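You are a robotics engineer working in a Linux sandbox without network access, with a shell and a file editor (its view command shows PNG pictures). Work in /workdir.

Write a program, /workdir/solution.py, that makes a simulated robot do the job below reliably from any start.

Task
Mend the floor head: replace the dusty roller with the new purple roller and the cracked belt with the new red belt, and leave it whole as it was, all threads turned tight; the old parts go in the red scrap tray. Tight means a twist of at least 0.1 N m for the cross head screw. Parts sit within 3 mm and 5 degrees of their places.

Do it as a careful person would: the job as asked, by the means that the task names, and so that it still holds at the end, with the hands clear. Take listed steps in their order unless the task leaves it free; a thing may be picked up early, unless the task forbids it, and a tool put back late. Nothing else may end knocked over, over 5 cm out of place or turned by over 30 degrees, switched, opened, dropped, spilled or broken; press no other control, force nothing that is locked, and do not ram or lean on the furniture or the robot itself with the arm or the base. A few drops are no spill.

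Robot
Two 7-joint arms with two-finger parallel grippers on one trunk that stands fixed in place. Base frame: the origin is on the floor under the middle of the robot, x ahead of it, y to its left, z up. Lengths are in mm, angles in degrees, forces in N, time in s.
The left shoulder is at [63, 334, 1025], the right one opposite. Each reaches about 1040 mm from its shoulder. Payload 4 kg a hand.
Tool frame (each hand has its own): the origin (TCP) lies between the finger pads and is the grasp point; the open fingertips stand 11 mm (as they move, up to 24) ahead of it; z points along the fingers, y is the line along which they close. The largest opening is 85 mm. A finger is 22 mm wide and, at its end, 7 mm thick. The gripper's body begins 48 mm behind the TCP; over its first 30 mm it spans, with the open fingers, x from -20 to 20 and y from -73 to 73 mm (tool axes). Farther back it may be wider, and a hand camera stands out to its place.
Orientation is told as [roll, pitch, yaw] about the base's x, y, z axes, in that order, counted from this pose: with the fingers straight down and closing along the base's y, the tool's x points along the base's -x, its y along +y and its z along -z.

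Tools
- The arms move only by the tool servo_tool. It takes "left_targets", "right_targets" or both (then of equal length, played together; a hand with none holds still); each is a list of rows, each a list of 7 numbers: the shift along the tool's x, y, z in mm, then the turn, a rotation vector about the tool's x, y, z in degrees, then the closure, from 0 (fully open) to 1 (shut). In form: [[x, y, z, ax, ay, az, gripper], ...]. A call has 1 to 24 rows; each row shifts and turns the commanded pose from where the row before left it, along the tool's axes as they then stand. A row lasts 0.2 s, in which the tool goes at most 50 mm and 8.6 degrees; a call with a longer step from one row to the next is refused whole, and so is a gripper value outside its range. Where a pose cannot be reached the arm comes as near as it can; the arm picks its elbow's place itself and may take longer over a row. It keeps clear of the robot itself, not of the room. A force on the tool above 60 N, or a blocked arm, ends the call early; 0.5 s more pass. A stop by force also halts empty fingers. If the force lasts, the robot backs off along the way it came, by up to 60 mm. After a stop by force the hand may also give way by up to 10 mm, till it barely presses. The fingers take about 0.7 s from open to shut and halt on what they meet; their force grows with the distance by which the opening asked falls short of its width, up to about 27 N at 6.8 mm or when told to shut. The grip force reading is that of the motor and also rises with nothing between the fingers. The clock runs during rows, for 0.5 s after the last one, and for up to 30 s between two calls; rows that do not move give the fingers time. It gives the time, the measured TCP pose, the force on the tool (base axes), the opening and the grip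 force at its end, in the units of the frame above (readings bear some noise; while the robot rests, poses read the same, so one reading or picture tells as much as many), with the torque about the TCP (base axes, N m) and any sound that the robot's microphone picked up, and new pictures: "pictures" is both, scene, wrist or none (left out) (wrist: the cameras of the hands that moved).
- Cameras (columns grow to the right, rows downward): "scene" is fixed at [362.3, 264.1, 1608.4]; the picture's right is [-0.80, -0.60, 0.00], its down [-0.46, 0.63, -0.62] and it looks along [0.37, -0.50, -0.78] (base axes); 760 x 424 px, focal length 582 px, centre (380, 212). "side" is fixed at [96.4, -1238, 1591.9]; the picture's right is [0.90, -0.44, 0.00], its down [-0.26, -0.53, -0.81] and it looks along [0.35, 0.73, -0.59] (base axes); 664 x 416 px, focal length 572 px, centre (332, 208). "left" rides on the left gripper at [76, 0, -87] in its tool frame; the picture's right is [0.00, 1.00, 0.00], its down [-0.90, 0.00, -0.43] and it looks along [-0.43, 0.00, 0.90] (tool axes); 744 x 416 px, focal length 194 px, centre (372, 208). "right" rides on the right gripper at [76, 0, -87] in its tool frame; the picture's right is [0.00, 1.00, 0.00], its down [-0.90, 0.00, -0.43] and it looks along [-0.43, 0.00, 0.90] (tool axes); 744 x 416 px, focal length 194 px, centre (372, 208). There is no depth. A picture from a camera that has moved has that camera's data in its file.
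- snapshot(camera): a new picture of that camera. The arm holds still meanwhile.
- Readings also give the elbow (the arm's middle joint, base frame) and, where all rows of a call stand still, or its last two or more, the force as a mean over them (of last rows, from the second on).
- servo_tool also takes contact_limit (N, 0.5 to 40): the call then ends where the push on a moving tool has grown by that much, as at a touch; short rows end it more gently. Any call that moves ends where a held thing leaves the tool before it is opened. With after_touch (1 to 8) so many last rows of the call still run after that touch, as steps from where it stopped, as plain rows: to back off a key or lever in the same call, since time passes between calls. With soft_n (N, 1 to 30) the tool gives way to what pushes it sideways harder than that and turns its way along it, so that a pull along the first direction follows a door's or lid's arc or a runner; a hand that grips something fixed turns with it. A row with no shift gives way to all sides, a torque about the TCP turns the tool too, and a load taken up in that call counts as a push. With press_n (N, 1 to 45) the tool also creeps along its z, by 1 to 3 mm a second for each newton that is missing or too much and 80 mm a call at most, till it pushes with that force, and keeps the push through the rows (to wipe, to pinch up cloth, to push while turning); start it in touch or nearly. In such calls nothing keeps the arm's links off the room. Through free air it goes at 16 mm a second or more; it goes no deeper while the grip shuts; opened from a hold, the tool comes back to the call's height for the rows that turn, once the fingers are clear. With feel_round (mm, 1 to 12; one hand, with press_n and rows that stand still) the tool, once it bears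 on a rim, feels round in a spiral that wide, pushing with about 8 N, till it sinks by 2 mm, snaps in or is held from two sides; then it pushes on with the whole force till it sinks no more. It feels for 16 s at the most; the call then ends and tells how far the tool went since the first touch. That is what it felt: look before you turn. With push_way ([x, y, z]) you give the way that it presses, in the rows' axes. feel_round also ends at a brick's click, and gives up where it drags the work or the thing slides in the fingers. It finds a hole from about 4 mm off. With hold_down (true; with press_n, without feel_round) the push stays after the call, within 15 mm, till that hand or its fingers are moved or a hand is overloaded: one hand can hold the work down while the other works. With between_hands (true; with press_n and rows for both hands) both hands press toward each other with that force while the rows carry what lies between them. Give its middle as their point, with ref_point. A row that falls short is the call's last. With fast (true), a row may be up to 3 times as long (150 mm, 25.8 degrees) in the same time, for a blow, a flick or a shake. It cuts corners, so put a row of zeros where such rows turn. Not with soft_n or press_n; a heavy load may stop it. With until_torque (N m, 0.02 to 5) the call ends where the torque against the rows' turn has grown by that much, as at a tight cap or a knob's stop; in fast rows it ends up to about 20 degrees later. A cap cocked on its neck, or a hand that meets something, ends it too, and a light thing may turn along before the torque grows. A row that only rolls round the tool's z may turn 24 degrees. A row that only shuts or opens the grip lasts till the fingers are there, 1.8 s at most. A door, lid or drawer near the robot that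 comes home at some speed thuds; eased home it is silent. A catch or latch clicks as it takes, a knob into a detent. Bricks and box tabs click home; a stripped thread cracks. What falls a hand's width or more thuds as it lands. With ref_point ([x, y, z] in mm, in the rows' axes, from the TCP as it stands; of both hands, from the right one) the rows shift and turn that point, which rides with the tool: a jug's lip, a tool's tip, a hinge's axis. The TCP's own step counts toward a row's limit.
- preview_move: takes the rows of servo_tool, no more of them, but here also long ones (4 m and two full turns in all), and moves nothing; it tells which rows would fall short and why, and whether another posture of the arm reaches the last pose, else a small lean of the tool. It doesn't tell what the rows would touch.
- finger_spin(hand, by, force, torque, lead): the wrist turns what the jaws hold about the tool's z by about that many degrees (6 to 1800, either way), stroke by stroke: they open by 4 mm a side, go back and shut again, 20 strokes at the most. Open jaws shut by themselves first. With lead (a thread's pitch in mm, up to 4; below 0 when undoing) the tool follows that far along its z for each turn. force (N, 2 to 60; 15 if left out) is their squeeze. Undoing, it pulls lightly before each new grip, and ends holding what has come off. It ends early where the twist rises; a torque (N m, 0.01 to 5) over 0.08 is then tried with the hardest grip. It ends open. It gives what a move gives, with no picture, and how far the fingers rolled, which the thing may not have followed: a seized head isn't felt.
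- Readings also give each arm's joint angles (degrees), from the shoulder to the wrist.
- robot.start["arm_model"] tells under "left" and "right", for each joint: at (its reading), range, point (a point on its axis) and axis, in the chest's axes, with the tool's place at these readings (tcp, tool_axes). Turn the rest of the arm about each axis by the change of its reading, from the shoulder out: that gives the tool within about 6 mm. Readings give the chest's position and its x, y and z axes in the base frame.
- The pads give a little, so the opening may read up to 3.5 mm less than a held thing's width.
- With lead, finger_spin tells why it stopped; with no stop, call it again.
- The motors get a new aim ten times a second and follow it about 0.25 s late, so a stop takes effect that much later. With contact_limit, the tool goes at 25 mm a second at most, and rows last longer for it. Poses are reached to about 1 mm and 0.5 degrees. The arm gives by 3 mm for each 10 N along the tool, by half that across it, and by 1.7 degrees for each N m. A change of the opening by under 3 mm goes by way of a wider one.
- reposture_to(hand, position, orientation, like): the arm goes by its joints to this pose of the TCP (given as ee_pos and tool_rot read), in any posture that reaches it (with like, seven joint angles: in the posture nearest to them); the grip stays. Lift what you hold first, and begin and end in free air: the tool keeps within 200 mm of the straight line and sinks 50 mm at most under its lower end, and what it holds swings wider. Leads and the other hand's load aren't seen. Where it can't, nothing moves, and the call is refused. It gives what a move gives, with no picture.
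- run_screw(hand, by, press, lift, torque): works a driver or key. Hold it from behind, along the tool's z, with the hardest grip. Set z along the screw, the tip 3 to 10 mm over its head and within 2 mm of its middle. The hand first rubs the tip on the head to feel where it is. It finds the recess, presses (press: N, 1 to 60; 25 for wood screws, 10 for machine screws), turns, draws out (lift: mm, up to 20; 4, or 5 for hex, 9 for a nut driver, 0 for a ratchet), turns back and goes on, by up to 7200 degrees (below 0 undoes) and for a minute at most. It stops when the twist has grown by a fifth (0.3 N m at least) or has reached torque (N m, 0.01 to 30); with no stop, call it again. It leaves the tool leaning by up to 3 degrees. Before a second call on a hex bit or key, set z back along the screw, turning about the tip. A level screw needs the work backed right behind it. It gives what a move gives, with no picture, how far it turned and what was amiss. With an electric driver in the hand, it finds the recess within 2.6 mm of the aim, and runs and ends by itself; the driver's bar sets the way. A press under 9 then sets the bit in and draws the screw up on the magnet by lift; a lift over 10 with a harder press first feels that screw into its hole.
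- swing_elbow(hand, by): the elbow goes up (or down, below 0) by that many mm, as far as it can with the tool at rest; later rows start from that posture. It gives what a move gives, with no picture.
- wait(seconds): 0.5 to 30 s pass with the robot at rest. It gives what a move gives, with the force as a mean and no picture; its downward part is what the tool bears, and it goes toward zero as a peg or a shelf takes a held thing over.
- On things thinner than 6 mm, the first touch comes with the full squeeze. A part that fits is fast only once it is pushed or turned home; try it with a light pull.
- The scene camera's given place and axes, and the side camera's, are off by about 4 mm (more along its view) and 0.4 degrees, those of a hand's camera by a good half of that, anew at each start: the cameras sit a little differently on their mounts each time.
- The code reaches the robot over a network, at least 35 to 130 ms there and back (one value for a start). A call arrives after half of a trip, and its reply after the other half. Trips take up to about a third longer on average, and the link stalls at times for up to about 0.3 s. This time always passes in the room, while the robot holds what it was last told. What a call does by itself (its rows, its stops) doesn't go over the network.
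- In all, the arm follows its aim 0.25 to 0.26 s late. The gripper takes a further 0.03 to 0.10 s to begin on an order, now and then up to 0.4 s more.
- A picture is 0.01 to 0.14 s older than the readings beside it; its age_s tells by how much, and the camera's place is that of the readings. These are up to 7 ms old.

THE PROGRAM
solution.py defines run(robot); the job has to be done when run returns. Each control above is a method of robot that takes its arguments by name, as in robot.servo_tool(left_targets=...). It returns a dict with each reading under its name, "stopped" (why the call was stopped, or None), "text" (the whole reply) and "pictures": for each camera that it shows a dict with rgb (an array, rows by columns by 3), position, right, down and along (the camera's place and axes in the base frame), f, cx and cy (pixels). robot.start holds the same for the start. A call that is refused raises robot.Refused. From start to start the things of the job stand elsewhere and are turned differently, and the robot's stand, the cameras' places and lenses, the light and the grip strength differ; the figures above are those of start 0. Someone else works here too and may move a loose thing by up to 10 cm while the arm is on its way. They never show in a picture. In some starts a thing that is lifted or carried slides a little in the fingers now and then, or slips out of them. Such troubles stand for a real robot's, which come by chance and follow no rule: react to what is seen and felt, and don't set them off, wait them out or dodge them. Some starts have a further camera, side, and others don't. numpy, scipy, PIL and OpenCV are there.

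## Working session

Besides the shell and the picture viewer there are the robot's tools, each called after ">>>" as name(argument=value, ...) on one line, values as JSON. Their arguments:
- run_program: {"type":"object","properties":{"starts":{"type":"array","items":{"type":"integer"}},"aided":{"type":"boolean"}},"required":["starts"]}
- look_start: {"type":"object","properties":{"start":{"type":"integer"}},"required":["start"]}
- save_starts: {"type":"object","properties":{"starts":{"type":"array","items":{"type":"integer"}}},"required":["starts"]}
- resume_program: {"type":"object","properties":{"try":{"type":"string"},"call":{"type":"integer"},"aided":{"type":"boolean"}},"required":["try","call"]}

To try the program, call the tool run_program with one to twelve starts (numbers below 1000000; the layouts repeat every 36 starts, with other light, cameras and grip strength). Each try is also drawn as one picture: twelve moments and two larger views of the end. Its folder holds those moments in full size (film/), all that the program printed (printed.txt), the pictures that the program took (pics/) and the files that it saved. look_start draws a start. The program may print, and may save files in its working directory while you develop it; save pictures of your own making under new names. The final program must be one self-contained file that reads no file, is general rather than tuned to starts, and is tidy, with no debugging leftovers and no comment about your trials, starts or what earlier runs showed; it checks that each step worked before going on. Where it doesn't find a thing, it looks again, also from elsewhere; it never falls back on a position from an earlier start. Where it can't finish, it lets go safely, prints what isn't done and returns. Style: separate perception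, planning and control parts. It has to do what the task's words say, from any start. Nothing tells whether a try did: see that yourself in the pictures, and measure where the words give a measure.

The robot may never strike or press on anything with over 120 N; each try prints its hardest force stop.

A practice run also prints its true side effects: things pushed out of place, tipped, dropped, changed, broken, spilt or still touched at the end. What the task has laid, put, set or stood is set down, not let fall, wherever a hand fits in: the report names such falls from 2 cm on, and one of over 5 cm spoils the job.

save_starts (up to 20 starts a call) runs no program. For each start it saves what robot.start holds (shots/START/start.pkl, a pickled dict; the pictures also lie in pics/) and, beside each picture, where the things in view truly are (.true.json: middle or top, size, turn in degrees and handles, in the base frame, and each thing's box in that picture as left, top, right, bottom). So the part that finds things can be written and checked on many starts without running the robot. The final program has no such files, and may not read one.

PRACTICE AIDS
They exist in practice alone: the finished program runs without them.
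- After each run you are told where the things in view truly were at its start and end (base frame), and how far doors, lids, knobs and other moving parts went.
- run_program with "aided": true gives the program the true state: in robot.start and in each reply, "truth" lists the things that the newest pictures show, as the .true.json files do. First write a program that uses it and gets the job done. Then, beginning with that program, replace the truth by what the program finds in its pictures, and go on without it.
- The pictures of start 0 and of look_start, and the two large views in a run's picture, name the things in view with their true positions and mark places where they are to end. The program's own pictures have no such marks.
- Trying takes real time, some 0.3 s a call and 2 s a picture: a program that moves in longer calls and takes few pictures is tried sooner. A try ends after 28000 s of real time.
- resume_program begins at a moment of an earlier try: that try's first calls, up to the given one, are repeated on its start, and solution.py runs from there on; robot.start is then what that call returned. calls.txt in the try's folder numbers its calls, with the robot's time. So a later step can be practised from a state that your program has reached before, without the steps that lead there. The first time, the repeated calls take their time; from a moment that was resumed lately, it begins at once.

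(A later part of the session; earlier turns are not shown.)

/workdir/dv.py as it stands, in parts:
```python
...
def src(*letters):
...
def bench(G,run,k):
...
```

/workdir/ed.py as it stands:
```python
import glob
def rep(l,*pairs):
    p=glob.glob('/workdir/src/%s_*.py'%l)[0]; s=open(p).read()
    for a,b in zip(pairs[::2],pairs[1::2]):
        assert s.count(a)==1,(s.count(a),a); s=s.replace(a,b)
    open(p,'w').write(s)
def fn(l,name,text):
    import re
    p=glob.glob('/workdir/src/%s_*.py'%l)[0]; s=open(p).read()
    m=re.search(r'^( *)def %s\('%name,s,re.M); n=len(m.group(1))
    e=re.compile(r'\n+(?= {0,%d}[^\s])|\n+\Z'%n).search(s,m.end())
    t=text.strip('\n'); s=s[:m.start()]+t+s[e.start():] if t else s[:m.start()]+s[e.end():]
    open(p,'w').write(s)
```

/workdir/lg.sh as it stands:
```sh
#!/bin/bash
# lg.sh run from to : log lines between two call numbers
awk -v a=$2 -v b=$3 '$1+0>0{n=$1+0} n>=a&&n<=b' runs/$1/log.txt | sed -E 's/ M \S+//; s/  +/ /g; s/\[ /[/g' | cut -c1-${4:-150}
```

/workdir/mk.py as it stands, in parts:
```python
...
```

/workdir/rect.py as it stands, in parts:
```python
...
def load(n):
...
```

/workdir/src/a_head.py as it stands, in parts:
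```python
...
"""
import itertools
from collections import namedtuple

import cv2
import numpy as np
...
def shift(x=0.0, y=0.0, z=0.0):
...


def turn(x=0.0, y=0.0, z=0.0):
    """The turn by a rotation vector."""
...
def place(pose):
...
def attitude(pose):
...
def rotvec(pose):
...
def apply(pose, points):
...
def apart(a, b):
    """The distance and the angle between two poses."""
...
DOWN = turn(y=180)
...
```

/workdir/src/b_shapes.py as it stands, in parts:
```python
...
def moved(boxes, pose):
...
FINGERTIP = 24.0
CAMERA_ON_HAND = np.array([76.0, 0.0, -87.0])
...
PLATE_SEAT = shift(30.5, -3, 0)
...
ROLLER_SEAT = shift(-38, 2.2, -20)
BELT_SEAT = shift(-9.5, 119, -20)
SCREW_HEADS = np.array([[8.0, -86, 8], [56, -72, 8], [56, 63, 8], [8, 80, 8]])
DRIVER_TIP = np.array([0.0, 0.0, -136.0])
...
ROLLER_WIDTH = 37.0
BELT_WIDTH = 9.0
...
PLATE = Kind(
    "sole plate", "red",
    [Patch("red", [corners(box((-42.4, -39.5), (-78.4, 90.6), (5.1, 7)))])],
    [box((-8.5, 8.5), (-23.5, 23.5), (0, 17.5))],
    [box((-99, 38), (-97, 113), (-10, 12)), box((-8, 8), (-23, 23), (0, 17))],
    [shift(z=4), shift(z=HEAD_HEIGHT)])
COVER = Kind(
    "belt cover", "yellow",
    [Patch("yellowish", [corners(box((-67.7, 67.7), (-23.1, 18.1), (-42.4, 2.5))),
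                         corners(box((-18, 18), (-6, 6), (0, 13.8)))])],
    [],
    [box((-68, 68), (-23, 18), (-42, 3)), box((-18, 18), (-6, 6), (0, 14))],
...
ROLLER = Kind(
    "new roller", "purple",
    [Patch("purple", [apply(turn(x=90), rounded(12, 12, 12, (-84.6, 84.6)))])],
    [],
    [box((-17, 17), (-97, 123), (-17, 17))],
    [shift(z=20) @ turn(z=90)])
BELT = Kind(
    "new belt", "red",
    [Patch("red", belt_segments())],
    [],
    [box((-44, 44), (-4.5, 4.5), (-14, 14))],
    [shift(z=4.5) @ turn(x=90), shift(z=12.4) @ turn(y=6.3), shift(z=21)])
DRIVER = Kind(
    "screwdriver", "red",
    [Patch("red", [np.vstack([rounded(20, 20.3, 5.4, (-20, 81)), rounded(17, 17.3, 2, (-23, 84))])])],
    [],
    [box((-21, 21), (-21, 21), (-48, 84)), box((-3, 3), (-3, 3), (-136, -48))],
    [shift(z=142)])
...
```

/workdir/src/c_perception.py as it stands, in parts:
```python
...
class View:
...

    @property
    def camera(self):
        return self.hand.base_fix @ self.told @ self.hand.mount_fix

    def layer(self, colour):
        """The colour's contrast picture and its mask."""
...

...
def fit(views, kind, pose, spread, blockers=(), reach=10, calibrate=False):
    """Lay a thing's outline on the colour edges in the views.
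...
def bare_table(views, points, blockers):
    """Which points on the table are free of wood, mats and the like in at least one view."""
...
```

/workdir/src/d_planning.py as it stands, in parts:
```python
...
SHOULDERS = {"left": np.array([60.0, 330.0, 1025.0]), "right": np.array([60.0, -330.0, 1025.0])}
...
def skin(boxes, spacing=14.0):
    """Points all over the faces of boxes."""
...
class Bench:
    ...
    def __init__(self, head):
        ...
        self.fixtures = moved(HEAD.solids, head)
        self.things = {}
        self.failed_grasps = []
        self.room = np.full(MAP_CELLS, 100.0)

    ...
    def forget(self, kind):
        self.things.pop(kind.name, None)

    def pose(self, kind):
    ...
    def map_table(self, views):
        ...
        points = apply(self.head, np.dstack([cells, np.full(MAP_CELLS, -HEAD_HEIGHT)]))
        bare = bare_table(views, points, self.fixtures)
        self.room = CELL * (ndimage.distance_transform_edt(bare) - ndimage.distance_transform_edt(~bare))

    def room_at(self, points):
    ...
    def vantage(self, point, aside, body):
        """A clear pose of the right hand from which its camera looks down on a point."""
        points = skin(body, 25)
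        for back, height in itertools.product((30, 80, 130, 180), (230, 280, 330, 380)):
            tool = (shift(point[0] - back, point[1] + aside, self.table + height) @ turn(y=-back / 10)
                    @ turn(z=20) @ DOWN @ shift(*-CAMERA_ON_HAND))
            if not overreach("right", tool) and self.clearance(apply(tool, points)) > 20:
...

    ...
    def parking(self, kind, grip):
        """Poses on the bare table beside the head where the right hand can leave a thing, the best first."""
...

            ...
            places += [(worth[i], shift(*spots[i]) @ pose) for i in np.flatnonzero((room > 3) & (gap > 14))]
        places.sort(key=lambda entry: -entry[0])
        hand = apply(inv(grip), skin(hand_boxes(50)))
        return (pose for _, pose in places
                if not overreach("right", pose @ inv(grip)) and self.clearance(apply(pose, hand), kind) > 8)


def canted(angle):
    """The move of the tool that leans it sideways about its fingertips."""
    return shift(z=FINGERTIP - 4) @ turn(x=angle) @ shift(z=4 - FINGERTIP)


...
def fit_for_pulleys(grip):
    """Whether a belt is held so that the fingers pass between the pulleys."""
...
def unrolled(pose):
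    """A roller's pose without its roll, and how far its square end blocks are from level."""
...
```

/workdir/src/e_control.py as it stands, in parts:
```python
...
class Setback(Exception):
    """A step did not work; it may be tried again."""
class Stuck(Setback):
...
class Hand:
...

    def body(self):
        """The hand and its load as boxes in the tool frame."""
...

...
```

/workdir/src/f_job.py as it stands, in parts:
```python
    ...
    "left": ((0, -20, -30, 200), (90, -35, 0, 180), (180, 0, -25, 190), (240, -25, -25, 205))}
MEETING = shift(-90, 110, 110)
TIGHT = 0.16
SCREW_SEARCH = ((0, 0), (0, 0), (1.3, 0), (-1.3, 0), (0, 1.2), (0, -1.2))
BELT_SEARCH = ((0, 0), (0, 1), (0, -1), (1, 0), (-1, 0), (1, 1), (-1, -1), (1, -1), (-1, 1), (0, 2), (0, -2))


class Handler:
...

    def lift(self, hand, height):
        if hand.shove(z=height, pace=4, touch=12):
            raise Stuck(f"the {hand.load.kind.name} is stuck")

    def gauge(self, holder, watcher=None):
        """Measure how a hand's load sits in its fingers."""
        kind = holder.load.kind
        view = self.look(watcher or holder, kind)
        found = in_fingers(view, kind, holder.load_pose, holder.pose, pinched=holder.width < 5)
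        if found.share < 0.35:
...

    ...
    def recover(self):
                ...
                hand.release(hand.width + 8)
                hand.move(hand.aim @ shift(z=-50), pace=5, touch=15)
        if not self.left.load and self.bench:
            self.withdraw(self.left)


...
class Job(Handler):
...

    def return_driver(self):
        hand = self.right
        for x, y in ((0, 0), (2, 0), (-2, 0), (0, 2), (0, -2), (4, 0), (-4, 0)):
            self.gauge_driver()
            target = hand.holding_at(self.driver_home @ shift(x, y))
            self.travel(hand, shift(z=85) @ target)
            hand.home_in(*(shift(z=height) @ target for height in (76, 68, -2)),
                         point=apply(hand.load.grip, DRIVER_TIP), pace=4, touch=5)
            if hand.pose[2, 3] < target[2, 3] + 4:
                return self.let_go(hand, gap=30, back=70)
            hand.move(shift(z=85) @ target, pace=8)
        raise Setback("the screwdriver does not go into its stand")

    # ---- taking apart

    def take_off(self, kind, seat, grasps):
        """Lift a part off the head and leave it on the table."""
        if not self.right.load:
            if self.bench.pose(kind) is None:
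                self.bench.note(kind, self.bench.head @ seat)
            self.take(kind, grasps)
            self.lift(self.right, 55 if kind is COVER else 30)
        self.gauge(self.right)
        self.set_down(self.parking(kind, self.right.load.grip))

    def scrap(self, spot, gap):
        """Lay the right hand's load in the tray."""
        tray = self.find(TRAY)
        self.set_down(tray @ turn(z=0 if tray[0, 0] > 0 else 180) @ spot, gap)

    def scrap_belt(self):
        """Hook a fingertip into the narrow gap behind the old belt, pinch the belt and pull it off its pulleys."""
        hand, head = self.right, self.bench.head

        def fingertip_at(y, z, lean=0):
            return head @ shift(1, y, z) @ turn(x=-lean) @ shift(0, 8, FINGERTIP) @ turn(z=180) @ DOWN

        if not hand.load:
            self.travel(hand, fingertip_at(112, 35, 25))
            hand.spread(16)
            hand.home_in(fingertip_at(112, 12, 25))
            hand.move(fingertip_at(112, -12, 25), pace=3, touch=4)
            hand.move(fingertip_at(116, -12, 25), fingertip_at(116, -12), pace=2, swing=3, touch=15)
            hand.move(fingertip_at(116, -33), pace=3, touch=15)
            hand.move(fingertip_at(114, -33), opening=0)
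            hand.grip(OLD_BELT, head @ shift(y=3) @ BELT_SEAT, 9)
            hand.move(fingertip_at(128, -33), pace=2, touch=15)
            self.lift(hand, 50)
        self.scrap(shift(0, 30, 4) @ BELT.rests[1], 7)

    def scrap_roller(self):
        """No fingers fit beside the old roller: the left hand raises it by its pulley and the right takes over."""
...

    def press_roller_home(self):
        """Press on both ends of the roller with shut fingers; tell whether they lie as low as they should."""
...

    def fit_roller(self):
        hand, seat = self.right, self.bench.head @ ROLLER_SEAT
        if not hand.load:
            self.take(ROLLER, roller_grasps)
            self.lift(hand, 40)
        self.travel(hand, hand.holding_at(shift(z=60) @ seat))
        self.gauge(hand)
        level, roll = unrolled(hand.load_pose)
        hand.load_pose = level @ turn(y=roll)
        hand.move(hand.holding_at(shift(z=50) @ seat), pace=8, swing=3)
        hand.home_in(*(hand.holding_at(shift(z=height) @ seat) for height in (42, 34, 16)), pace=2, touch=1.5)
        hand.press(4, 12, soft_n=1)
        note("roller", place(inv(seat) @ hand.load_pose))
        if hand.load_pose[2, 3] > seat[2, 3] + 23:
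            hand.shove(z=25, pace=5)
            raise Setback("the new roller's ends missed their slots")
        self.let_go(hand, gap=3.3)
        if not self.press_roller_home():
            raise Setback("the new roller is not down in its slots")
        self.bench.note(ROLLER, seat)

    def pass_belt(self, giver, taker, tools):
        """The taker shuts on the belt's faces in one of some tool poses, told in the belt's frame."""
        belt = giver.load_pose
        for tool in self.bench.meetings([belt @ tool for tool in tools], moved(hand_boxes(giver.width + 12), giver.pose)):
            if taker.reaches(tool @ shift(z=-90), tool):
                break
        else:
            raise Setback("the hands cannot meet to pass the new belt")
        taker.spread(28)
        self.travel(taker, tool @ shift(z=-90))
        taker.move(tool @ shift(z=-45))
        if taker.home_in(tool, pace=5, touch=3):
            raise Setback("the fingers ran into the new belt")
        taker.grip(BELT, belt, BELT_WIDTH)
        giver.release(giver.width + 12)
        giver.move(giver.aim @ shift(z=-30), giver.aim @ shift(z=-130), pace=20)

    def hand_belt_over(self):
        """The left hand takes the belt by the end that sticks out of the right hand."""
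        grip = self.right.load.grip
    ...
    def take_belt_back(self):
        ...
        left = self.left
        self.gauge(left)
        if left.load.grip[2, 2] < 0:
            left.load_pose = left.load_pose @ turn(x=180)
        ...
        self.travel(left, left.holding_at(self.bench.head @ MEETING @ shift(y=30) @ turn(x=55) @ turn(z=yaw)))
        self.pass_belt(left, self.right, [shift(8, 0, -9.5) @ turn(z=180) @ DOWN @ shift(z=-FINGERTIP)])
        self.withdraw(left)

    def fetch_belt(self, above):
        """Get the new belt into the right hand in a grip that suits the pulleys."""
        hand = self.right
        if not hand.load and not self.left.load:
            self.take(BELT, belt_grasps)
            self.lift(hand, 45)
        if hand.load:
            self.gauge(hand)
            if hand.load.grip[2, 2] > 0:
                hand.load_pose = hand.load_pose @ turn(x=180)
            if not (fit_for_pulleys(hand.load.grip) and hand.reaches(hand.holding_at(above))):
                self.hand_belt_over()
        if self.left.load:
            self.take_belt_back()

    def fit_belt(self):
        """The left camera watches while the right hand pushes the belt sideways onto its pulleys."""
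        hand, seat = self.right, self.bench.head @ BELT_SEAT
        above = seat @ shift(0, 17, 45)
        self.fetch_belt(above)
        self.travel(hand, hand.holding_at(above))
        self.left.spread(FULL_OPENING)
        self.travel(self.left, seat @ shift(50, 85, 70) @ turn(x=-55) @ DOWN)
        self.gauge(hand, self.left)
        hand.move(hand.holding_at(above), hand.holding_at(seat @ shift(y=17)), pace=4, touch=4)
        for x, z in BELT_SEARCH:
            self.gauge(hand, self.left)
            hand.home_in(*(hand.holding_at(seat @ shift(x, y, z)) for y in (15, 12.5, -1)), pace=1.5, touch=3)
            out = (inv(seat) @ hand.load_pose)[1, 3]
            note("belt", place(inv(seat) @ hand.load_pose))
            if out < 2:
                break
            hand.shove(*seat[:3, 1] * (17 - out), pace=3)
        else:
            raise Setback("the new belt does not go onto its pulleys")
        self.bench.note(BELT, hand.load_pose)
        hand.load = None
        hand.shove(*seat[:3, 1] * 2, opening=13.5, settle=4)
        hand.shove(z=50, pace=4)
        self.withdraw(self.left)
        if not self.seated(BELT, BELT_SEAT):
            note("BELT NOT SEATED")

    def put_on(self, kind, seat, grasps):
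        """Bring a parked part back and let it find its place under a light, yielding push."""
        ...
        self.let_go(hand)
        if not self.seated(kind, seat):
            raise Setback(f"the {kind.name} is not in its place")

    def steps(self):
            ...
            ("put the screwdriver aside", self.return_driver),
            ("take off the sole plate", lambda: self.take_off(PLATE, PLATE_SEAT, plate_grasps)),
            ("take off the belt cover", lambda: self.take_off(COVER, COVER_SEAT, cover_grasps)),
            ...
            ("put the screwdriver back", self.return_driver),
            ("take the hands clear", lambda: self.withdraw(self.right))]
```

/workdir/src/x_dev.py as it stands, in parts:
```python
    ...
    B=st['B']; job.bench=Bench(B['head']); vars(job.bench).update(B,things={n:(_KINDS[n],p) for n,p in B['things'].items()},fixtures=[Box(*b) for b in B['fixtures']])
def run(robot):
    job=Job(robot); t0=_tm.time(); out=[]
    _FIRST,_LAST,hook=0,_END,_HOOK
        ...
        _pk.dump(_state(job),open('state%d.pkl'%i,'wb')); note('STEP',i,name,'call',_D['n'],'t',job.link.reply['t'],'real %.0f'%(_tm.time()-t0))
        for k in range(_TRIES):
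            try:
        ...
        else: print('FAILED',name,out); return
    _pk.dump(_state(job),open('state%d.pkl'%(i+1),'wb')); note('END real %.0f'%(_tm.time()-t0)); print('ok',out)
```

View /workdir/pics/m.png

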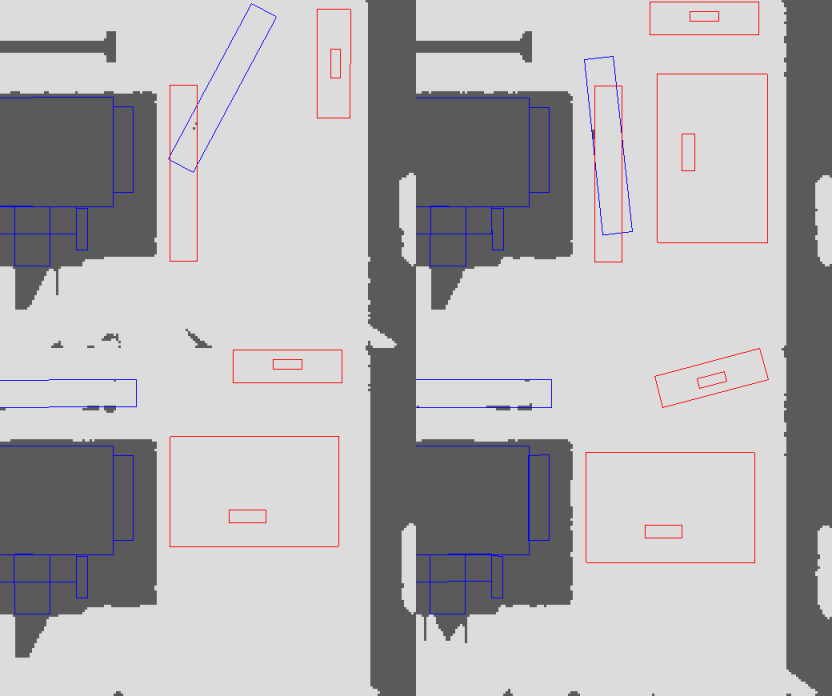

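```bash
cd /workdir; cat > x.py <<'E'
from dv import *
import json
G={}; exec(src(*'abcd'),G)
for run in ('042_start20','034_start10','037_start12','042_start13','042_start26','042_start9'):
    b=bench(G,run,3); print(run, round(G['unrolled'](b.pose(G['ROLLER']))[1],1))
for s in (0,1,2,10,15,20,36,38):
    for f in sorted(glob.glob(f'shots/{s}/pics/*.true.json')):
        d=json.load(open(f)); d=d if isinstance(d,list) else d.get('things',d)
        t=[t for t in d if t['name']=='purple roller']
        if t: print(s,{k:v for k,v in t[0].items() if k not in('name','box')}); break
E
python x.py; ./lg.sh 042_start9 170 207 170
```

```text
042_start20 3.0
034_start10 5.0
037_start12 -0.0
042_start13 1.0
042_start26 -0.0
042_start9 1.0
0 {'centre': [513.0, -279.0, 738.0], 'size': [220.0, 37.0, 37.0], 'yaw': 88.0, 'tilt': 0, 'foot_top_z': [720.0, 757.0]}
1 {'centre': [552.0, -248.0, 743.0], 'size': [220.0, 37.0, 37.0], 'yaw': -90.0, 'tilt': 0, 'foot_top_z': [724.0, 761.0]}
2 {'centre': [694.0, -57.0, 738.0], 'size': [220.0, 37.0, 37.0], 'yaw': 170.0, 'tilt': 0, 'foot_top_z': [720.0, 757.0]}
10 {'centre': [674.0, -68.0, 738.0], 'size': [220.0, 37.0, 37.0], 'yaw': 6.0, 'tilt': 0, 'foot_top_z': [720.0, 757.0]}
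15 {'centre': [717.0, -46.0, 738.0], 'size': [220.0, 37.0, 37.0], 'yaw': -3.0, 'tilt': 0, 'foot_top_z': [720.0, 757.0]}
20 {'centre': [604.0, -30.0, 738.0], 'size': [220.0, 37.0, 37.0], 'yaw': -28.0, 'tilt': 0, 'foot_top_z': [720.0, 757.0]}
36 {'centre': [513.0, -279.0, 738.0], 'size': [220.0, 37.0, 37.0], 'yaw': 88.0, 'tilt': 0, 'foot_top_z': [720.0, 757.0]}
38 {'centre': [694.0, -57.0, 738.0], 'size': [220.0, 37.0, 37.0], 'yaw': 170.0, 'tilt': 0, 'foot_top_z': [720.0, 757.0]}
170 r 17 701.2,-488.5,1016.6 -1.3,-2.9,20.5 F -0.3,-0.3,-0.6 w 36.7 
171 VIEW 30 right
172 r 14 703,-597,866.3 -1.3,-2.9,20.5 F -0.2,-0.4,-1.9 w 36.7 
173 VIEW 31 right
SPOT scrap tray [658. -567.1 719.5] [-0. -0. 0.] | T -90.0
174 r 6 656.8,-585.4,800.7 -0.8,-0.5,0.1 F -0.2,-0.2,-1.1 w 36.7 
175 r 19 c 658.5,-586.4,762 -0.7,-0.5,0.1 F -0.4,0.5,-0.8 w 36.7 row 15: touch
176 r 1 657.9,-585.8,762.1 -0.8,-0.5,0.1 F 0.2,0.6,0.4 w 44.1 
177 r 6 657,-586.7,807.9 -0.7,-0.5,0.1 F -0.9,-0.5,0.1 w 44.1 
STEP 7 fit the new roller call 177 t 362.9 real 522
178 r 10 594.7,-289.7,866.5 -1.2,-3.1,20.3 F 0,0.1,-0.2 w 44.1 
179 r 1 594.8,-289.8,866.4 -1.2,-3.1,20.3 F 0.3,0.8,0.2 w 85.3 
180 VIEW 32 right
181 r 5 593.7,-180.1,868.4 -1.2,-3.1,20.3 F -0.3,0.2,0.6 w 85.3 
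182 VIEW 33 right
SPOT new roller [551.5 -246.8 742.8] [-0.1 0.5 -0. ] | T [552, -248, 743] -90.0 0
184 r 1 593.7,-180.3,868.5 -1.2,-3.1,20.3 F 0.4,1,0.3 w 50.4 
185 r 12 550.3,-251,837.2 0.1,0.2,90.2 F 0.2,-0.2,-0.2 w 50.4 
186 VIEW 34 right
187 r 8 c 552.7,-251.4,805.7 0.2,0.2,90.2 F -0.4,0.7,0.1 w 50.4 
188 r 5 c 552.1,-249.6,788.8 0.1,0.2,90.2 F 0.2,-0.2,-0.2 w 50.4 
189 r 7 c 551,-251.1,761.1 0.2,0.2,90.2 F 0.3,-0.2,-0.2 w 50.4 
190 r 2 551.2,-251.1,761.5 0.2,0.2,90.2 F 0,-0.4,0 w 36.7 
191 r 12 c 550.9,-251.1,802.3 0.1,0.2,90.2 F 0.1,-0.9,-1.4 w 36.7 
192 r 7 646.6,-255.7,839.8 -0.4,0.2,90.2 F -0.1,0.6,-0.5 w 36.7 
193 VIEW 35 right
GAUGE new roller [646. -250.5 821.7] [-1.2 -1.4 0.2] d [-0.5 1. 0.8] [-1. -1. 0.] 0.46 130 | T [647, -253, 821] -90.0 1
194 r 4 647.3,-256.6,828.6 0.6,-0.7,90.2 F -0.3,-0.6,-2.3 w 36.7 
195 r 6 c 647.7,-258.2,819.6 0.6,-0.7,90.2 F 0.2,-0.3,-1.6 w 36.7 
196 r 5 c 646.2,-256.9,811.6 0.6,-0.7,90.2 F -0.8,-0.1,-1.7 w 36.7 
197 r 10 c 647.4,-257,797.3 0.5,-0.7,90.2 F 0.3,0.6,-0.3 w 36.7 row 9: touch
198 r 12 pps 647.4,-257.1,797.3 0.4,-1,90.2 F -0.2,1.5,2.6 w 36.7 
roller [0.2 0.5 19.5]
199 r 1 647.3,-257.3,797.3 0.4,-1,90.2 F -0.2,-0.6,0.7 w 39.3 
200 r 6 647.3,-258.5,838.9 0.4,-1,90.2 F -0.3,-0.1,-0.6 w 39.8 
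201 r 1 647.3,-258.5,838.8 0.4,-1,90.2 F 0.2,-0.4,0.1 w 0.1 
202 r 4 646.9,-326.2,839.2 -0.1,-0.1,90.2 F 0.7,1.5,-0.8 w 0.1 
203 r 14 c 646.2,-327.1,802.5 0,0,90.2 F 0.1,0.1,0.6 w 0.1 row 12: touch
204 r 1 644.6,-327,842.7 -0.1,0,90.2 F 0.4,-0.9,-0.3 w 0.1 
205 r 6 646.7,-204,842.7 0,0,90.2 F -1,0.4,-0.7 w 0.1 
206 r 14 c 646.5,-202.5,802.6 0,0,90.2 F -1.1,0,0.7 w 0.1 row 13: touch
207 r 1 645.6,-201.5,842 -0.1,0,90.2 F -0.2,1.1,-0.4 w 0.1 
roller heights [0.2 0.3]
STEP 8 fit the new belt call 207 t 413.1 real 582
```

```bash
cd /workdir; cat > x.py <<'E'
from ed import *
rep('a','import itertools\n','import copy\nimport itertools\n')
rep('d','''        bare = bare_table(views, points, self.fixtures)
''','''        bare = bare_table(views, points, self.fixtures)
        bare[0] = False
''',
'''        self.things = {}
''','''        self.things = {}
        self.vacated = {}
''',
'''        self.things.pop(kind.name, None)
''','''        self.vacated[kind.name] = self.things.pop(kind.name)[1]
''',
'''        places.sort(key=lambda entry: -entry[0])
''','''        places.sort(key=lambda entry: -entry[0])
        if kind is ROLLER:
            places.append((0, self.vacated[kind.name]))
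''',
'''

def canted(angle):''','''
    def has_room(self):
        """Whether both the sole plate and the belt cover can be left on the table."""
        trial = copy.copy(self)
        trial.things = dict(self.things)
        for kind, grasps in ((PLATE, plate_grasps), (COVER, cover_grasps)):
            pose = next(trial.parking(kind, inv(grasps(None)[0].tool)), None)
            if pose is None:
                return False
            trial.note(kind, pose)
        return True


def canted(angle):''')
rep('f','''MEETING = shift(-90, 110, 110)
''','''MEETING = shift(-90, 110, 110)
STAGE = shift(0, 136, 140) @ turn(z=180) @ DOWN
ATTEMPTS = 7
''','''BELT_SEARCH = ((0, 0), (0, 1), (0, -1), (1, 0), (-1, 0), (1, 1), (-1, -1), (1, -1), (-1, 1), (0, 2), (0, -2))
''','''ROLLER_SEARCH = ((0, 0.3), (0, 1.3), (0, -0.7), (1.5, 0.3), (-1.5, 0.3))
BELT_SEARCH = ((0, 0), (0, 1), (0, -1), (1, 0), (-1, 0), (1, 1), (-1, -1), (1, -1), (-1, 1), (0, 2), (0, -2))
''')
fn('f','lift','''
    def lift(self, hand, height):
        start = hand.aim
        if hand.shove(z=height, pace=4, touch=12):
            name = hand.load.kind.name
            hand.move(start, pace=3, touch=15)
            self.let_go(hand)
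            raise Stuck(f"the {name} is stuck")
''')
fn('f','parking','''
    def park(self):
        """Leave the right hand's load on the table."""
        kind, grip, _ = self.right.load
        for pose in itertools.islice(self.bench.parking(kind, grip), 0, 200, 5):
            if self.right.reaches(shift(z=80) @ pose @ inv(grip), pose @ inv(grip)):
                return self.set_down(pose)
        raise Setback(f"there is no room for the {kind.name}")
''')
fn('f','return_driver','''
    def return_driver(self):
        hand = self.right
        if not hand.holds(DRIVER):
            return
        for x, y in ((0, 0), (2, 0), (-2, 0), (0, 2), (0, -2), (4, 0), (-4, 0)):
            self.gauge_driver()
            target = hand.holding_at(self.driver_home @ shift(x, y))
            self.travel(hand, shift(z=85) @ target)
            hand.home_in(*(shift(z=height) @ target for height in (76, 68, -2)),
                         point=apply(hand.load.grip, DRIVER_TIP), pace=4, touch=5)
            if hand.pose[2, 3] < target[2, 3] + 4:
                self.let_go(hand, gap=30, back=70)
                return
            hand.move(shift(z=85) @ target, pace=8)
        raise Setback("the screwdriver does not go into its stand")
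''')
rep('e','''    def body(self):''','''    def holds(self, *kinds):
        return self.load is not None and any(self.load.kind is kind for kind in kinds)

    def body(self):''')
fn('f','take_off','''
    def take_off(self, kind, seat, grasps):
        """Lift a part off the head and leave it on the table."""
        if not self.right.load:
            if self.bench.pose(kind) is None:
                self.bench.note(kind, self.bench.head @ seat)
            self.take(kind, grasps)
            self.lift(self.right, 55 if kind is COVER else 30)
        self.gauge(self.right)
        self.park()

    def make_room(self):
        """Lay the new roller aside if it leaves no room for the parts that are to come off."""
        if not self.right.load:
            views = self.survey(SURVEYS[0])
            for kind in (ROLLER, BELT):
                self.spot(kind, views)
            if not self.bench.has_room():
                self.take(ROLLER, roller_grasps)
                self.lift(self.right, 40)
        if self.right.holds(ROLLER):
            self.gauge(self.right)
            self.park()

    def take_off_plate(self):
        """If the plate does not come away, the screws are undone once more."""
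        if any(self.tight):
            self.turn_screws(inward=False)
        self.return_driver()
        self.make_room()
        try:
            self.take_off(PLATE, PLATE_SEAT, plate_grasps)
        except Stuck:
            self.tight = [True] * len(SCREW_HEADS)
            raise
''')
fn('f','seated','''
    def off_seat(self, kind, seat):
        """How a part is seen to sit, as its pose in the frame of its place."""
        target = self.bench.head @ seat
        others = [solid for other, pose in self.bench.things.values() if other.name not in (kind.name, ROLLER.name, BELT.name)
                  for solid in moved(other.solids, pose)]
        found = fit(self.look_at(target), kind, self.bench.pose(kind), (5, 5, 1, 0.5, 0.5, 3), others, reach=6)
        note("seated", kind.name, place(inv(target) @ found.pose), rotvec(inv(target) @ found.pose), found[1:], _tru(kind))
        if found.count < 50:
            raise Setback(f"the {kind.name} is not to be seen in its place")
        return inv(target) @ found.pose
''')
fn('f','press_roller_home','''
    def press_roller_home(self, force):
        """Press on both ends of the roller with shut fingers; tell whether they lie as low as they should."""
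        hand, seat, heights = self.right, self.bench.head @ ROLLER_SEAT, []
        hand.spread(0)
        for y in (-62, 62):
            top = seat @ shift(0, y, ROLLER_WIDTH / 2) @ turn(z=90) @ DOWN @ shift(z=-FINGERTIP)
            hand.move(shift(z=40) @ top)
            hand.move(shift(z=-8) @ top, pace=4, touch=force)
            heights.append(hand.pose[2, 3] - top[2, 3])
            hand.move(shift(z=40) @ top, settle=0)
        note("roller heights", np.array(heights))
        return max(np.abs(heights)) < 2.5
''')
fn('f','fit_roller','''
    def fit_roller(self):
        """Lower the roller till its ends are in their slots and the fingers meet the housing; it slides down from there."""
        hand, seat = self.right, self.bench.head @ ROLLER_SEAT
        if not hand.load:
            self.take(ROLLER, roller_grasps)
            self.lift(hand, 40)
        for offset in ROLLER_SEARCH:
            aim = seat @ shift(*offset)
            self.travel(hand, hand.holding_at(shift(z=60) @ aim))
            self.gauge(hand)
            level, roll = unrolled(hand.load_pose)
            hand.load_pose = level @ turn(y=roll)
            hand.move(hand.holding_at(shift(z=50) @ aim), pace=8, swing=3)
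            hand.home_in(*(hand.holding_at(shift(z=height) @ aim) for height in (42, 34, 16)), pace=2, touch=1.5)
            hand.press(4, 12, soft_n=1)
            note("roller", place(inv(seat) @ hand.load_pose))
            if hand.load_pose[2, 3] < seat[2, 3] + 23:
                break
            hand.shove(z=25, pace=5)
        else:
            raise Setback("the new roller's ends missed their slots")
        self.let_go(hand, gap=3.3)
        if not (self.press_roller_home(5) or self.press_roller_home(15)):
            raise Setback("the new roller is not down in its slots")
        self.bench.note(ROLLER, seat)

    def gauge_belt(self, holder):
        """A pinched belt shows its loop to its own hand's camera, one held by its faces only to the other hand's."""
        watcher, side = (self.left, 1) if holder is self.right else (self.right, -1)
        self.withdraw(watcher)
        self.travel(holder, self.bench.head @ STAGE)
        if holder.pinching:
            self.gauge(holder)
            return
        watcher.spread(40)
        self.travel(watcher, shift(*place(holder.load_pose)) @ attitude(self.bench.head) @ shift(50, 83 * side, -25)
                    @ turn(x=-55 * side) @ DOWN)
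        self.gauge(holder, watcher)
        self.withdraw(watcher)
''')
rep('e','''    def holds(self''','''    @property
    def pinching(self):
        return self.width < 5

    def holds(self''')
rep('f','pinched=holder.width < 5','holder.pinching','        self.gauge(left)\n','        self.gauge_belt(left)\n',
'''@ DOWN @ shift(z=-FINGERTIP)])
        self.withdraw(left)
''','''@ DOWN @ shift(z=-FINGERTIP)])
''')
fn('f','fetch_belt','''
    def fetch_belt(self, above):
        """Get the new belt into the right hand in a measured grip that suits the pulleys."""
        hand = self.right
        if not hand.load and not self.left.load:
            self.take(BELT, belt_grasps)
            self.lift(hand, 45)
        for _ in range(3):
            if self.left.load:
                self.take_belt_back()
            self.gauge_belt(hand)
            if hand.load.grip[2, 2] > 0:
                hand.load_pose = hand.load_pose @ turn(x=180)
            if fit_for_pulleys(hand.load.grip) and hand.reaches(hand.holding_at(above)):
                return
            self.hand_belt_over()
        raise Setback("the new belt does not sit right in the fingers")

    def nudge_belt_home(self):
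        """Push on both ends of the belt with shut fingertips."""
        hand, seat = self.right, self.bench.head @ BELT_SEAT
        hand.spread(0)
        for x in (-51, 51):
            home = seat @ shift(x, BELT_WIDTH / 2) @ turn(x=-35) @ turn(z=180) @ DOWN @ shift(0, -7, -FINGERTIP)
            beside = shift(*seat[:3, 1] * 14) @ home
            self.travel(hand, shift(z=45) @ beside)
            hand.home_in(beside, home, pace=3, touch=3)
            hand.move(beside, shift(z=45) @ beside, pace=8)
''')
fn('f','fit_belt','''
    def fit_belt(self):
        """Lower the belt beside its pulleys and push it sideways onto them."""
        hand, seat = self.right, self.bench.head @ BELT_SEAT
        above, outward = seat @ shift(0, 17, 45), seat[:3, 1]
        self.fetch_belt(above)
        self.travel(hand, hand.holding_at(above))
        hand.move(hand.holding_at(seat @ shift(y=17)), pace=4, touch=4)
        for x, z in BELT_SEARCH:
            hand.home_in(*(hand.holding_at(seat @ shift(x, y, z)) for y in (15, 12.5, -1)), pace=1.5, touch=3)
            out = (inv(seat) @ hand.load_pose)[1, 3]
            note("belt", place(inv(seat) @ hand.load_pose), rotvec(inv(seat) @ hand.load_pose))
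            if out < 2:
                break
            hand.shove(*outward * (17 - out), pace=3)
        else:
            hand.shove(z=45, pace=5)
            raise Setback("the new belt does not go onto its pulleys")
        self.bench.note(BELT, hand.load_pose)
        hand.release(13.5)
        hand.shove(*outward * 2)
        hand.shove(z=50, pace=4)
        sits = self.off_seat(BELT, BELT_SEAT)
        if not in_place(sits):
            self.nudge_belt_home()
            sits = self.off_seat(BELT, BELT_SEAT)
        if not in_place(sits):
            raise Setback("the new belt is not in its place")
''')
rep('f','if not self.seated(kind, seat):','if not in_place(self.off_seat(kind, seat)):',
'lambda: self.take_off(PLATE, PLATE_SEAT, plate_grasps))','self.take_off_plate)',
'''            ("take the hands clear", lambda: self.withdraw(self.right))]
''','''            ("take the hands clear", lambda: self.withdraw(self.right))]

    # ---- setbacks

    def lay_aside(self):
        """Put down what the right hand holds, so that it can be gripped afresh."""
        self.return_driver()
        if self.right.holds(PLATE, COVER, ROLLER, BELT):
            self.park()

    def attempt(self, step, attempts=ATTEMPTS):
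        """Try a step till it works; if it never does, return the last setback."""
        trouble = None
        for count in range(attempts):
            try:
                if count:
                    self.recover()
                if count % 3 == 2:
                    self.lay_aside()
                step()
                return None
            except Setback as setback:
                trouble = setback
        return trouble

    def leave_off(self):
        """Empty both hands and take them clear."""
        if self.left.holds(BELT) and not self.right.load:
            self.take_belt_back()
        self.return_driver()
        if self.right.load:
            self.park()
        for hand in (self.left, self.right):
            if hand.load:
                hand.shove(z=-150, pace=4, touch=3)
                self.let_go(hand)
            self.withdraw(hand)


def run(robot):
    job = Job(robot)
    steps_left = job.steps()
    while steps_left:
        trouble = job.attempt(steps_left[0][1])
        if trouble:
            if job.bench:
                job.attempt(job.leave_off, attempts=2)
            print(f"Stopped because {trouble}. Not done: {'; '.join(name for name, _ in steps_left)}.")
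            return
        steps_left.pop(0)
    print("The floor head is mended.")
''')
s=open('src/x_dev.py').read()
a=s.index("        for k in range(_TRIES):"); b=s.index("    _pk.dump(_state(job),open('state%d.pkl'%(i+1)")
s=s[:a]+'''        _D['step']=i
        try: bad=job.attempt(step,_TRIES)
        except Exception: note('CRASH',_tb.format_exc()); print(out,_tb.format_exc()[-100:]); return
        if bad: print('FAILED',name,out); return
'''+s[b:]
s=s.replace("t0=_tm.time(); out=[]","t0=_tm.time(); out=_D['out']")
s=s.replace("def run(robot):","""_D['out']=[]
def _sb(self,m): Exception.__init__(self,m); note('SETBACK',m); _D['out'].append('%d:%s'%(_D.get('step',-1),m[4:40]))
Setback.__init__=_sb
def run(robot):""")
open('src/x_dev.py','w').write(s)
E
python x.py; python mk.py 14 3 042_start26:8:14 042_start9:8:14 042_start13:8:14
```

```text
resume 042_start26 call 236 t 447.9
resume 042_start9 call 207 t 413.1
resume 042_start13 call 209 t 419.3
```

```bash
cd /workdir; cat > x.py <<'E'
from ed import *
rep('d','''def canted(angle):''','''def in_place(offset):
    """Whether a part that sits at an offset from its place is near enough."""
    gap, angle = apart(offset, np.eye(4))
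    return gap < 2.4 and angle < 4


def canted(angle):''')
E
python x.py; python mk.py 14 3 042_start26:8:14 042_start9:8:14 042_start13:8:14
```

```text
resume 042_start26 call 236 t 447.9
resume 042_start9 call 207 t 413.1
resume 042_start13 call 209 t 419.3
```

>>> resume_program(try="042_start26", call=236, aided=true)

```text
start 26: the program ran to its end; ended at 553 s after 62 calls; force stops 0; side effects: none; picture: runs/043_start26/film.png
truly, at the start (base frame, mm): purple roller middle [552.0, -248.0, 743.0], turned -90.0 degrees; red belt middle [584.0, -435.0, 741.0], turned -90.0 degrees; yellow belt cover middle [685.0, -146.0, 767.0], turned -90.0 degrees; grey sole plate middle [685.0, -263.0, 786.0], turned -90.0 degrees; dusty roller middle [647.0, -253.0, 760.0], turned -90.0 degrees; scrap top [658.0, -570.0, 724.0], turned -90.0 degrees; electric cross screwdriver middle [829.0, -460.0, 879.0], turned -90.0 degrees; red scrap tray middle [658.0, -570.0, 732.0], turned -90.0 degrees; yellow bristle strip middle [610.0, -725.0, 785.0], turned -90.0 degrees
truly, at the end (base frame, mm): purple roller middle [647.0, -253.0, 760.0], turned -90.0 degrees; red belt middle [676.0, -149.0, 760.0], turned -90.0 degrees; yellow belt cover middle [696.0, 34.0, 747.0], turned 0.0 degrees; grey sole plate middle [565.0, 20.0, 730.0], turned -89.0 degrees; cross head screw middle [573.0, 95.0, 726.0], turned 142.0 degrees; cross head screw middle [574.0, -70.0, 726.0], turned -109.0 degrees; cross head screw middle [620.0, 78.0, 726.0], turned -115.0 degrees; cross head screw middle [622.0, -56.0, 726.0], turned -120.0 degrees; dusty roller middle [660.0, -584.0, 742.0], turned -179.0 degrees; cracked belt middle [660.0, -539.0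, 737.0], turned -89.0 degrees; scrap top [658.0, -568.0, 724.0], turned -90.0 degrees; address label middle [713.0, 250.0, 795.0], turned -90.0 degrees; label feeder middle [761.0, 250.0, 757.0], turned -90.0 degrees; blue mailer right inner wall middle [560.0, 381.0, 721.0], turned to 0.0 degrees (shut 90.0, open 0.0); blue mailer right wall top middle [560.0, 415.0, 721.0], turned to 0.0 degrees (shut 90.0, open 0.0); blue mailer right front ear middle [476.0, 461.0, 721.0], turned to -0.0 degrees (shut 90.0, open 0.0)
truly, parts that move: blue mailer right inner wall turns from 90 (shut) to 0 (open) degrees: 0 at the start, 0 to 0 on the way, 0 at the end; blue mailer right wall top turns from 90 (shut) to 0 (open) degrees: 0 at the start, 0 to 0 on the way, 0 at the end; blue mailer right front ear turns from 90 (shut) to 0 (open) degrees: -0 at the start, -0 to -0 on the way, -0 at the end; blue mailer right outer wall turns from 90 (shut) to 0 (open) degrees: -0 at the start, -0 to -0 on the way, -0 at the end; blue mailer right back ear turns from 90 (shut) to 0 (open) degrees: 0 at the start, 0 to 0 on the way, 0 at the end; blue mailer front wall turns from 90 (shut) to 0 (open) degrees: 0 at the start, 0 to 0 on the way, 0 at the end; electric cross screwdriver shaft turns from 0 (shut) to 360 (open) degrees: 11376.9 at the start, 11376.9 to 11376.9 on the way, 11376.9 at the end; way bar (green end pushed in: it drives in; red: o slides from -5 (shut) to 5 (open) mm: -5 at the start, -5 to -5 on the way, -5 at the end
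FAILED put the belt cover back ['9:right arm fell short of a pose', '9:right arm fell short of a pose', '9:right arm fell short of a pose']
```

```bash
cd /workdir; ./lg.sh 043_start26 249 300 210
```

```text
249 r 1 593,-434,759.1 -0.2,0,179.9 F 0.4,0.2,-0.9 w 20.5 
250 r 2 593,-434,759.2 -0.2,0,179.9 F -0.9,0.4,0.5 w 8.6 
251 r 14 c 594,-434,802.9 -0.2,0,179.9 F -0.5,0.1,0.6 w 8.6 
252 l 3 453.8,299.8,1050.9 -0.1,0.3,90.3 F 0.3,1,0.2 w 45.1 
253 r 16 682.8,-131.1,917.6 -0.2,0,179.9 F 0.3,0,0.6 w 8.6 
254 l 1 453.8,299.8,1050.9 -0.1,0.3,90.3 F -0.4,0.2,-0.3 w 40.2 
255 l 21 728.9,-46.9,878.6 -55.3,0,0.7 F 0.2,-0.3,-0.2 w 40.2 
256 VIEW 3 left
GAUGE new belt [673.5 -131. 899.4] [0.2 -3.2 -0.1] d [0.5 -0. 0.4] [0. -3.2 0. ] 0.68 168 | T [674, -131, 899] -90.0 3
257 l 21 452.8,299.5,1051.2 -0.1,0.5,90.4 F 0,0.3,0.4 w 40.2 
259 r 6 686.2,-132,820.9 -0.2,-3.3,-180 F 0.2,0.1,-0.9 w 8.6 
260 r 14 c 685.2,-132.2,777.7 -0.2,-3.3,-180 F -0.7,-0.1,0.2 w 8.6 
261 r 3 c 683.9,-135.2,777.2 -0.2,-3.3,-180 F -1.5,1.2,0.8 w 8.6 
262 r 3 c 685.1,-136.2,777.3 -0.2,-3.3,-180 F 0.6,0.1,0.4 w 8.6 
263 r 11 c 686.3,-140.2,778 -0.2,-3.2,-180 F -0.1,0.7,1 w 8.6 row 6: touch
belt [1.5 9.6 0.9] [0.2 0. -0.1]
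264 r 5 685.3,-131.8,777.4 -0.2,-3.3,-180 F 0.7,-0.3,-0.5 w 8.6 
265 r 4 c 684.8,-134.9,778 -0.2,-3.3,180 F -0.2,-0.4,0.7 w 8.6 
266 r 3 c 685.5,-137.4,777.8 -0.2,-3.3,-180 F -1.3,0.3,-0.3 w 8.6 
267 r 10 c 685.1,-140.4,778.5 -0.4,-3.2,-179.7 F -0.3,1,-0.2 w 8.6 row 5: touch
belt [0.3 9.4 1.4] [0.4 0. 0.2]
268 r 5 685.3,-133.1,777.8 -0.4,-3.3,-179.8 F -0.5,0.1,0.2 w 8.6 
269 r 3 c 685,-134.1,775.9 -0.4,-3.3,-179.8 F -1.2,0.4,0.1 w 8.6 
270 r 4 c 684.5,-136.9,776.4 -0.4,-3.2,-179.8 F 0.4,-0.2,-0.3 w 8.6 
271 r 11 c 684.5,-138.9,776.4 -0.4,-3.2,-179.7 F 0.2,1.3,0.8 w 8.6 row 5: touch
belt [-0.3 10.9 -0.7] [0.4 0. 0.2]
272 r 5 684,-133.4,776 -0.4,-3.3,-179.8 F -0.1,0.5,1.6 w 8.6 
273 r 3 c 686.1,-134.7,777.3 -0.4,-3.3,-179.8 F -0.3,-0.5,0.2 w 8.6 
274 r 3 c 686.1,-137.9,778 -0.4,-3.2,-179.8 F -0.9,-0.6,-0.4 w 8.6 
275 r 10 c 686.2,-140.4,777.9 -0.4,-3.1,-179.7 F 0,0.9,2.1 w 8.6 row 5: touch
belt [1.4 9.4 0.8] [0.4 -0.1 0.2]
276 r 5 685.2,-133.3,777 -0.4,-3.3,-179.8 F 0.5,0.7,-0.3 w 8.6 
277 r 3 c 683.9,-134.6,777.3 -0.4,-3.2,-179.7 F 1,0.5,0.6 w 8.6 
278 r 3 c 684,-137.3,777.2 -0.4,-3.3,-179.8 F 0,0.2,0.2 w 8.6 
279 r 11 c 683.6,-138.8,777 -0.4,-3.3,-179.7 F -0.9,1.7,-0.5 w 8.6 row 4: touch
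belt [-1.2 11. -0.1] [0.4 0.1 0.2]
280 r 5 684.4,-132.6,777 -0.4,-3.3,-179.8 F 0.2,-0.3,0.2 w 8.6 
281 r 3 c 686,-134.6,777.8 -0.4,-3.2,-179.8 F 0.9,0.3,0.4 w 8.6 
282 r 3 c 685.9,-137.4,778 -0.4,-3.2,-179.8 F 0.4,0,-0.8 w 8.6 
283 r 10 c 686,-149.7,778.2 -0.4,-3.1,-179.7 F 1.4,2.2,1.3 w 8.6 
belt [1.2 0.1 1.1] [0.4 -0.1 0.2]
284 r 1 685.9,-147.2,778.7 -0.6,-3,-179.6 F 1.3,5.1,-0.1 w 12.5 
285 r 3 685.9,-147.1,778.7 -0.5,-3.1,-179.7 F 1,4.3,-0.1 w 13.0 
286 r 15 686.3,-149.6,827.6 -0.4,-3.1,-179.7 F -0.7,0.1,0.8 w 13.8 
287 r 23 720.8,-69.8,865.9 -0.7,-2.5,20.1 F 0.6,0.1,0.2 w 13.8 
288 r 1 720.5,-69.5,866.5 -0.9,-2.8,20.1 F 0.7,0.4,0.7 w 84.9 
289 VIEW 4 right
290 r 5 721.5,-180.4,866.6 -0.9,-2.8,20.1 F 0.1,-0.2,0.2 w 84.9 
291 VIEW 5 right
seated new belt [0.5 0.6 1. ] [0.5 -0.2 0.3] (0.7313432835820896, 196) [676, -149, 760] -90.0 0
STEP 9 put the belt cover back call 291 t 541.8 real 135
292 r 7 697,4.3,872.5 -2.6,-7.4,20 F -2.1,0.4,-0.4 w 84.9 
293 VIEW 6 right
294 r 5 659.6,90.9,878.9 -4,-11.3,20.8 F 1.2,0.6,0.2 w 84.9 right hand out of reach, approached as far as the arm can: row 3 (row 3: joint 7 at its end (1 is at the shoulder); short by 23.0 mm and 1.0 degrees)
SETBACK the right arm fell short of a pose
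295 r 0 s 659.8,90.7,878.9 -4,-11.3,20.8 F -0.2,0.7,-0.3 w 84.9 
296 r 12 c 653.5,92,904.1 -4,-11.4,21.3 F 0.2,-0.5,0.1 w 84.9 right hand out of reach, approached as far as the arm can: row 6 (row 6: joint 7 at its end (1 is at the shoulder); short by 6.0 mm and 1.0 degrees)
SETBACK the right arm fell short of a pose
297 r 0 s 653.5,91.9,903.9 -4,-11.4,21.3 F -0.5,-0.2,0.6 w 84.9 
298 r 12 c 645.4,91.4,933.5 -4.1,-11.4,21.3 F 0.3,-0.3,0.1 w 84.9 right hand out of reach, approached as far as the arm can: row 7 (row 7: joint 7 at its end (1 is at the shoulder); short by 5.0 mm and 0.0 degr
SETBACK the right arm fell short of a pose
```

```bash
cd /workdir; cat > x.py <<'E'
from ed import *
rep('a','from collections import namedtuple\n','from collections import namedtuple\nfrom contextlib import suppress\n')
rep('d','''        points = skin(body, 25)
        for back, height''','''        points, (ahead, across, _) = skin(body, 25), point - SHOULDERS["right"]
        yaw = max(20, np.degrees(np.arctan2(across, ahead)) + 15)
        for back, height''','@ turn(z=20) @ DOWN @ shift(*-CAMERA_ON_HAND))','@ turn(z=yaw) @ DOWN @ shift(*-CAMERA_ON_HAND))')
rep('f','''                hand.move(hand.aim @ shift(z=-50), pace=5, touch=15)
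''','''                with suppress(Setback):
                    hand.move(hand.aim @ shift(z=-50), pace=5, touch=15)
''')
fn('e','press','''
    def push(self, way, force, poses, **options):
        """Keep up a push in a direction while going through poses."""
        return self.play(poses, press_n=force, push_way=[*map(float, self.aim[:3, :3].T @ way)], **options)

    def press(self, force, rows, swivel=0.0, **options):
        """Push down for some rows, each of which may turn the tool about the vertical."""
        poses = [shift(*place(self.aim)) @ turn(z=swivel * (row + 1)) @ attitude(self.aim) for row in range(rows)]
        return self.push((0, 0, -1), force, poses, **options)
''')
E
python x.py; cat > h.py <<'E'
def hb(job,S):
    def t():
        hand, seat = job.right, job.bench.head @ BELT_SEAT
        above, outward = seat @ shift(0, 17, 45), seat[:3, 1]
        for var in 'BA':
          job.fetch_belt(above)
          job.travel(hand, hand.holding_at(above))
          hand.move(hand.holding_at(seat @ shift(y=17)), pace=4, touch=4)
          for x,z,sw in ((0,0,0),(2,0.9,0),(-1,0.9,0),(.6,2.4,0),(.6,-.8,0),(.6,.9,1.5),(.6,.9,-1.5)):
            hand.home_in(*(hand.holding_at(seat @ shift(x, y, z)@turn(y=sw)) for y in (15, 12.5, 5)), pace=1.5, touch=2)
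            res=[place(inv(seat)@hand.load_pose)]
            if var=='A':
                hand.push(-outward,4,[hand.aim]*4,feel_round=3); res.append(place(inv(seat)@hand.load_pose))
            else:
                for part in range(3):
                    if res[-1][1]<7: break
                    k=np.arange(24*part,24*part+25); r=0.6+k/36; a=k*np.pi/5
                    P=[shift(ri*np.cos(ai),0,ri*np.sin(ai))@shift(-28)@turn(y=0.6*ri*np.sin(1.7*ai))@shift(28) for ri,ai in zip(r,a)]
                    b=hand.aim@hand.load.grip@inv(P[0])
                    hand.push(-outward,3,[hand.holding_at(b@p) for p in P[1:]],soft_n=2); res.append(place(inv(seat)@hand.load_pose))
            note('belt',var,(x,z,sw),*res,rotvec(inv(seat)@hand.load_pose),hand.reading('contact_force'))
            hand.play([shift(*outward*d)@hand.aim for d in np.linspace(0,17-res[-1][1],8)],soft_n=2); hand.aim=hand.pose
        hand.shove(z=45,pace=5); job.fetch_belt(above)
    S[8]=('t',t); return S
E
python mk.py 14 1 042_start26:8:9:hb
```

```text
resume 042_start26 call 236 t 447.9
```

>>> resume_program(try="042_start26", call=236, aided=true)

```text
start 26: the program ran to its end; ended at 702 s after 112 calls; force stops 0; side effects: fh belt is still touched; picture: runs/044_start26/film.png
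truly, at the start (base frame, mm): purple roller middle [552.0, -248.0, 743.0], turned -90.0 degrees; red belt middle [584.0, -435.0, 741.0], turned -90.0 degrees; yellow belt cover middle [685.0, -146.0, 767.0], turned -90.0 degrees; grey sole plate middle [685.0, -263.0, 786.0], turned -90.0 degrees; dusty roller middle [647.0, -253.0, 760.0], turned -90.0 degrees; scrap top [658.0, -570.0, 724.0], turned -90.0 degrees; electric cross screwdriver middle [829.0, -460.0, 879.0], turned -90.0 degrees; red scrap tray middle [658.0, -570.0, 732.0], turned -90.0 degrees; yellow bristle strip middle [610.0, -725.0, 785.0], turned -90.0 degrees
truly, at the end (base frame, mm): purple roller middle [647.0, -253.0, 760.0], turned -90.0 degrees; red belt middle [673.0, -133.0, 902.0], turned -90.0 degrees; yellow belt cover middle [696.0, 34.0, 747.0], turned 0.0 degrees; grey sole plate middle [565.0, 20.0, 730.0], turned -89.0 degrees; cross head screw middle [573.0, 95.0, 726.0], turned 142.0 degrees; cross head screw middle [574.0, -70.0, 726.0], turned -109.0 degrees; cross head screw middle [620.0, 78.0, 726.0], turned -115.0 degrees; cross head screw middle [622.0, -56.0, 726.0], turned -120.0 degrees; dusty roller middle [660.0, -584.0, 742.0], turned -179.0 degrees; cracked belt middle [660.0, -539.0, 737.0], turned -89.0 degrees; scrap top [658.0, -568.0, 724.0], turned -90.0 degrees; leaflet middle [897.0, -170.0, 868.0], turned -89.0 degrees; blue mailer right inner wall middle [560.0, 381.0, 721.0], turned to 0.0 degrees (shut 90.0, open 0.0); electric cross screwdriver middle [829.0, -460.0, 879.0], turned -90.0 degrees; blue mailer right wall top middle [560.0, 415.0, 721.0], turned to 0.0 degrees (shut 90.0, open 0.0); blue mailer right front ear middle [476.0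, 461.0, 721.0], turned to -0.0 degrees (shut 90.0, open 0.0)
truly, parts that move: electric cross screwdriver shaft turns from 0 (shut) to 360 (open) degrees: 11376.9 at the start, 11376.9 to 11376.9 on the way, 11376.9 at the end; blue mailer right inner wall turns from 90 (shut) to 0 (open) degrees: 0 at the start, 0 to 0 on the way, 0 at the end; blue mailer right wall top turns from 90 (shut) to 0 (open) degrees: 0 at the start, 0 to 0 on the way, 0 at the end; blue mailer right front ear turns from 90 (shut) to 0 (open) degrees: -0 at the start, -0 to -0 on the way, -0 at the end; blue mailer right outer wall turns from 90 (shut) to 0 (open) degrees: -0 at the start, -0 to -0 on the way, -0 at the end
ok []
```

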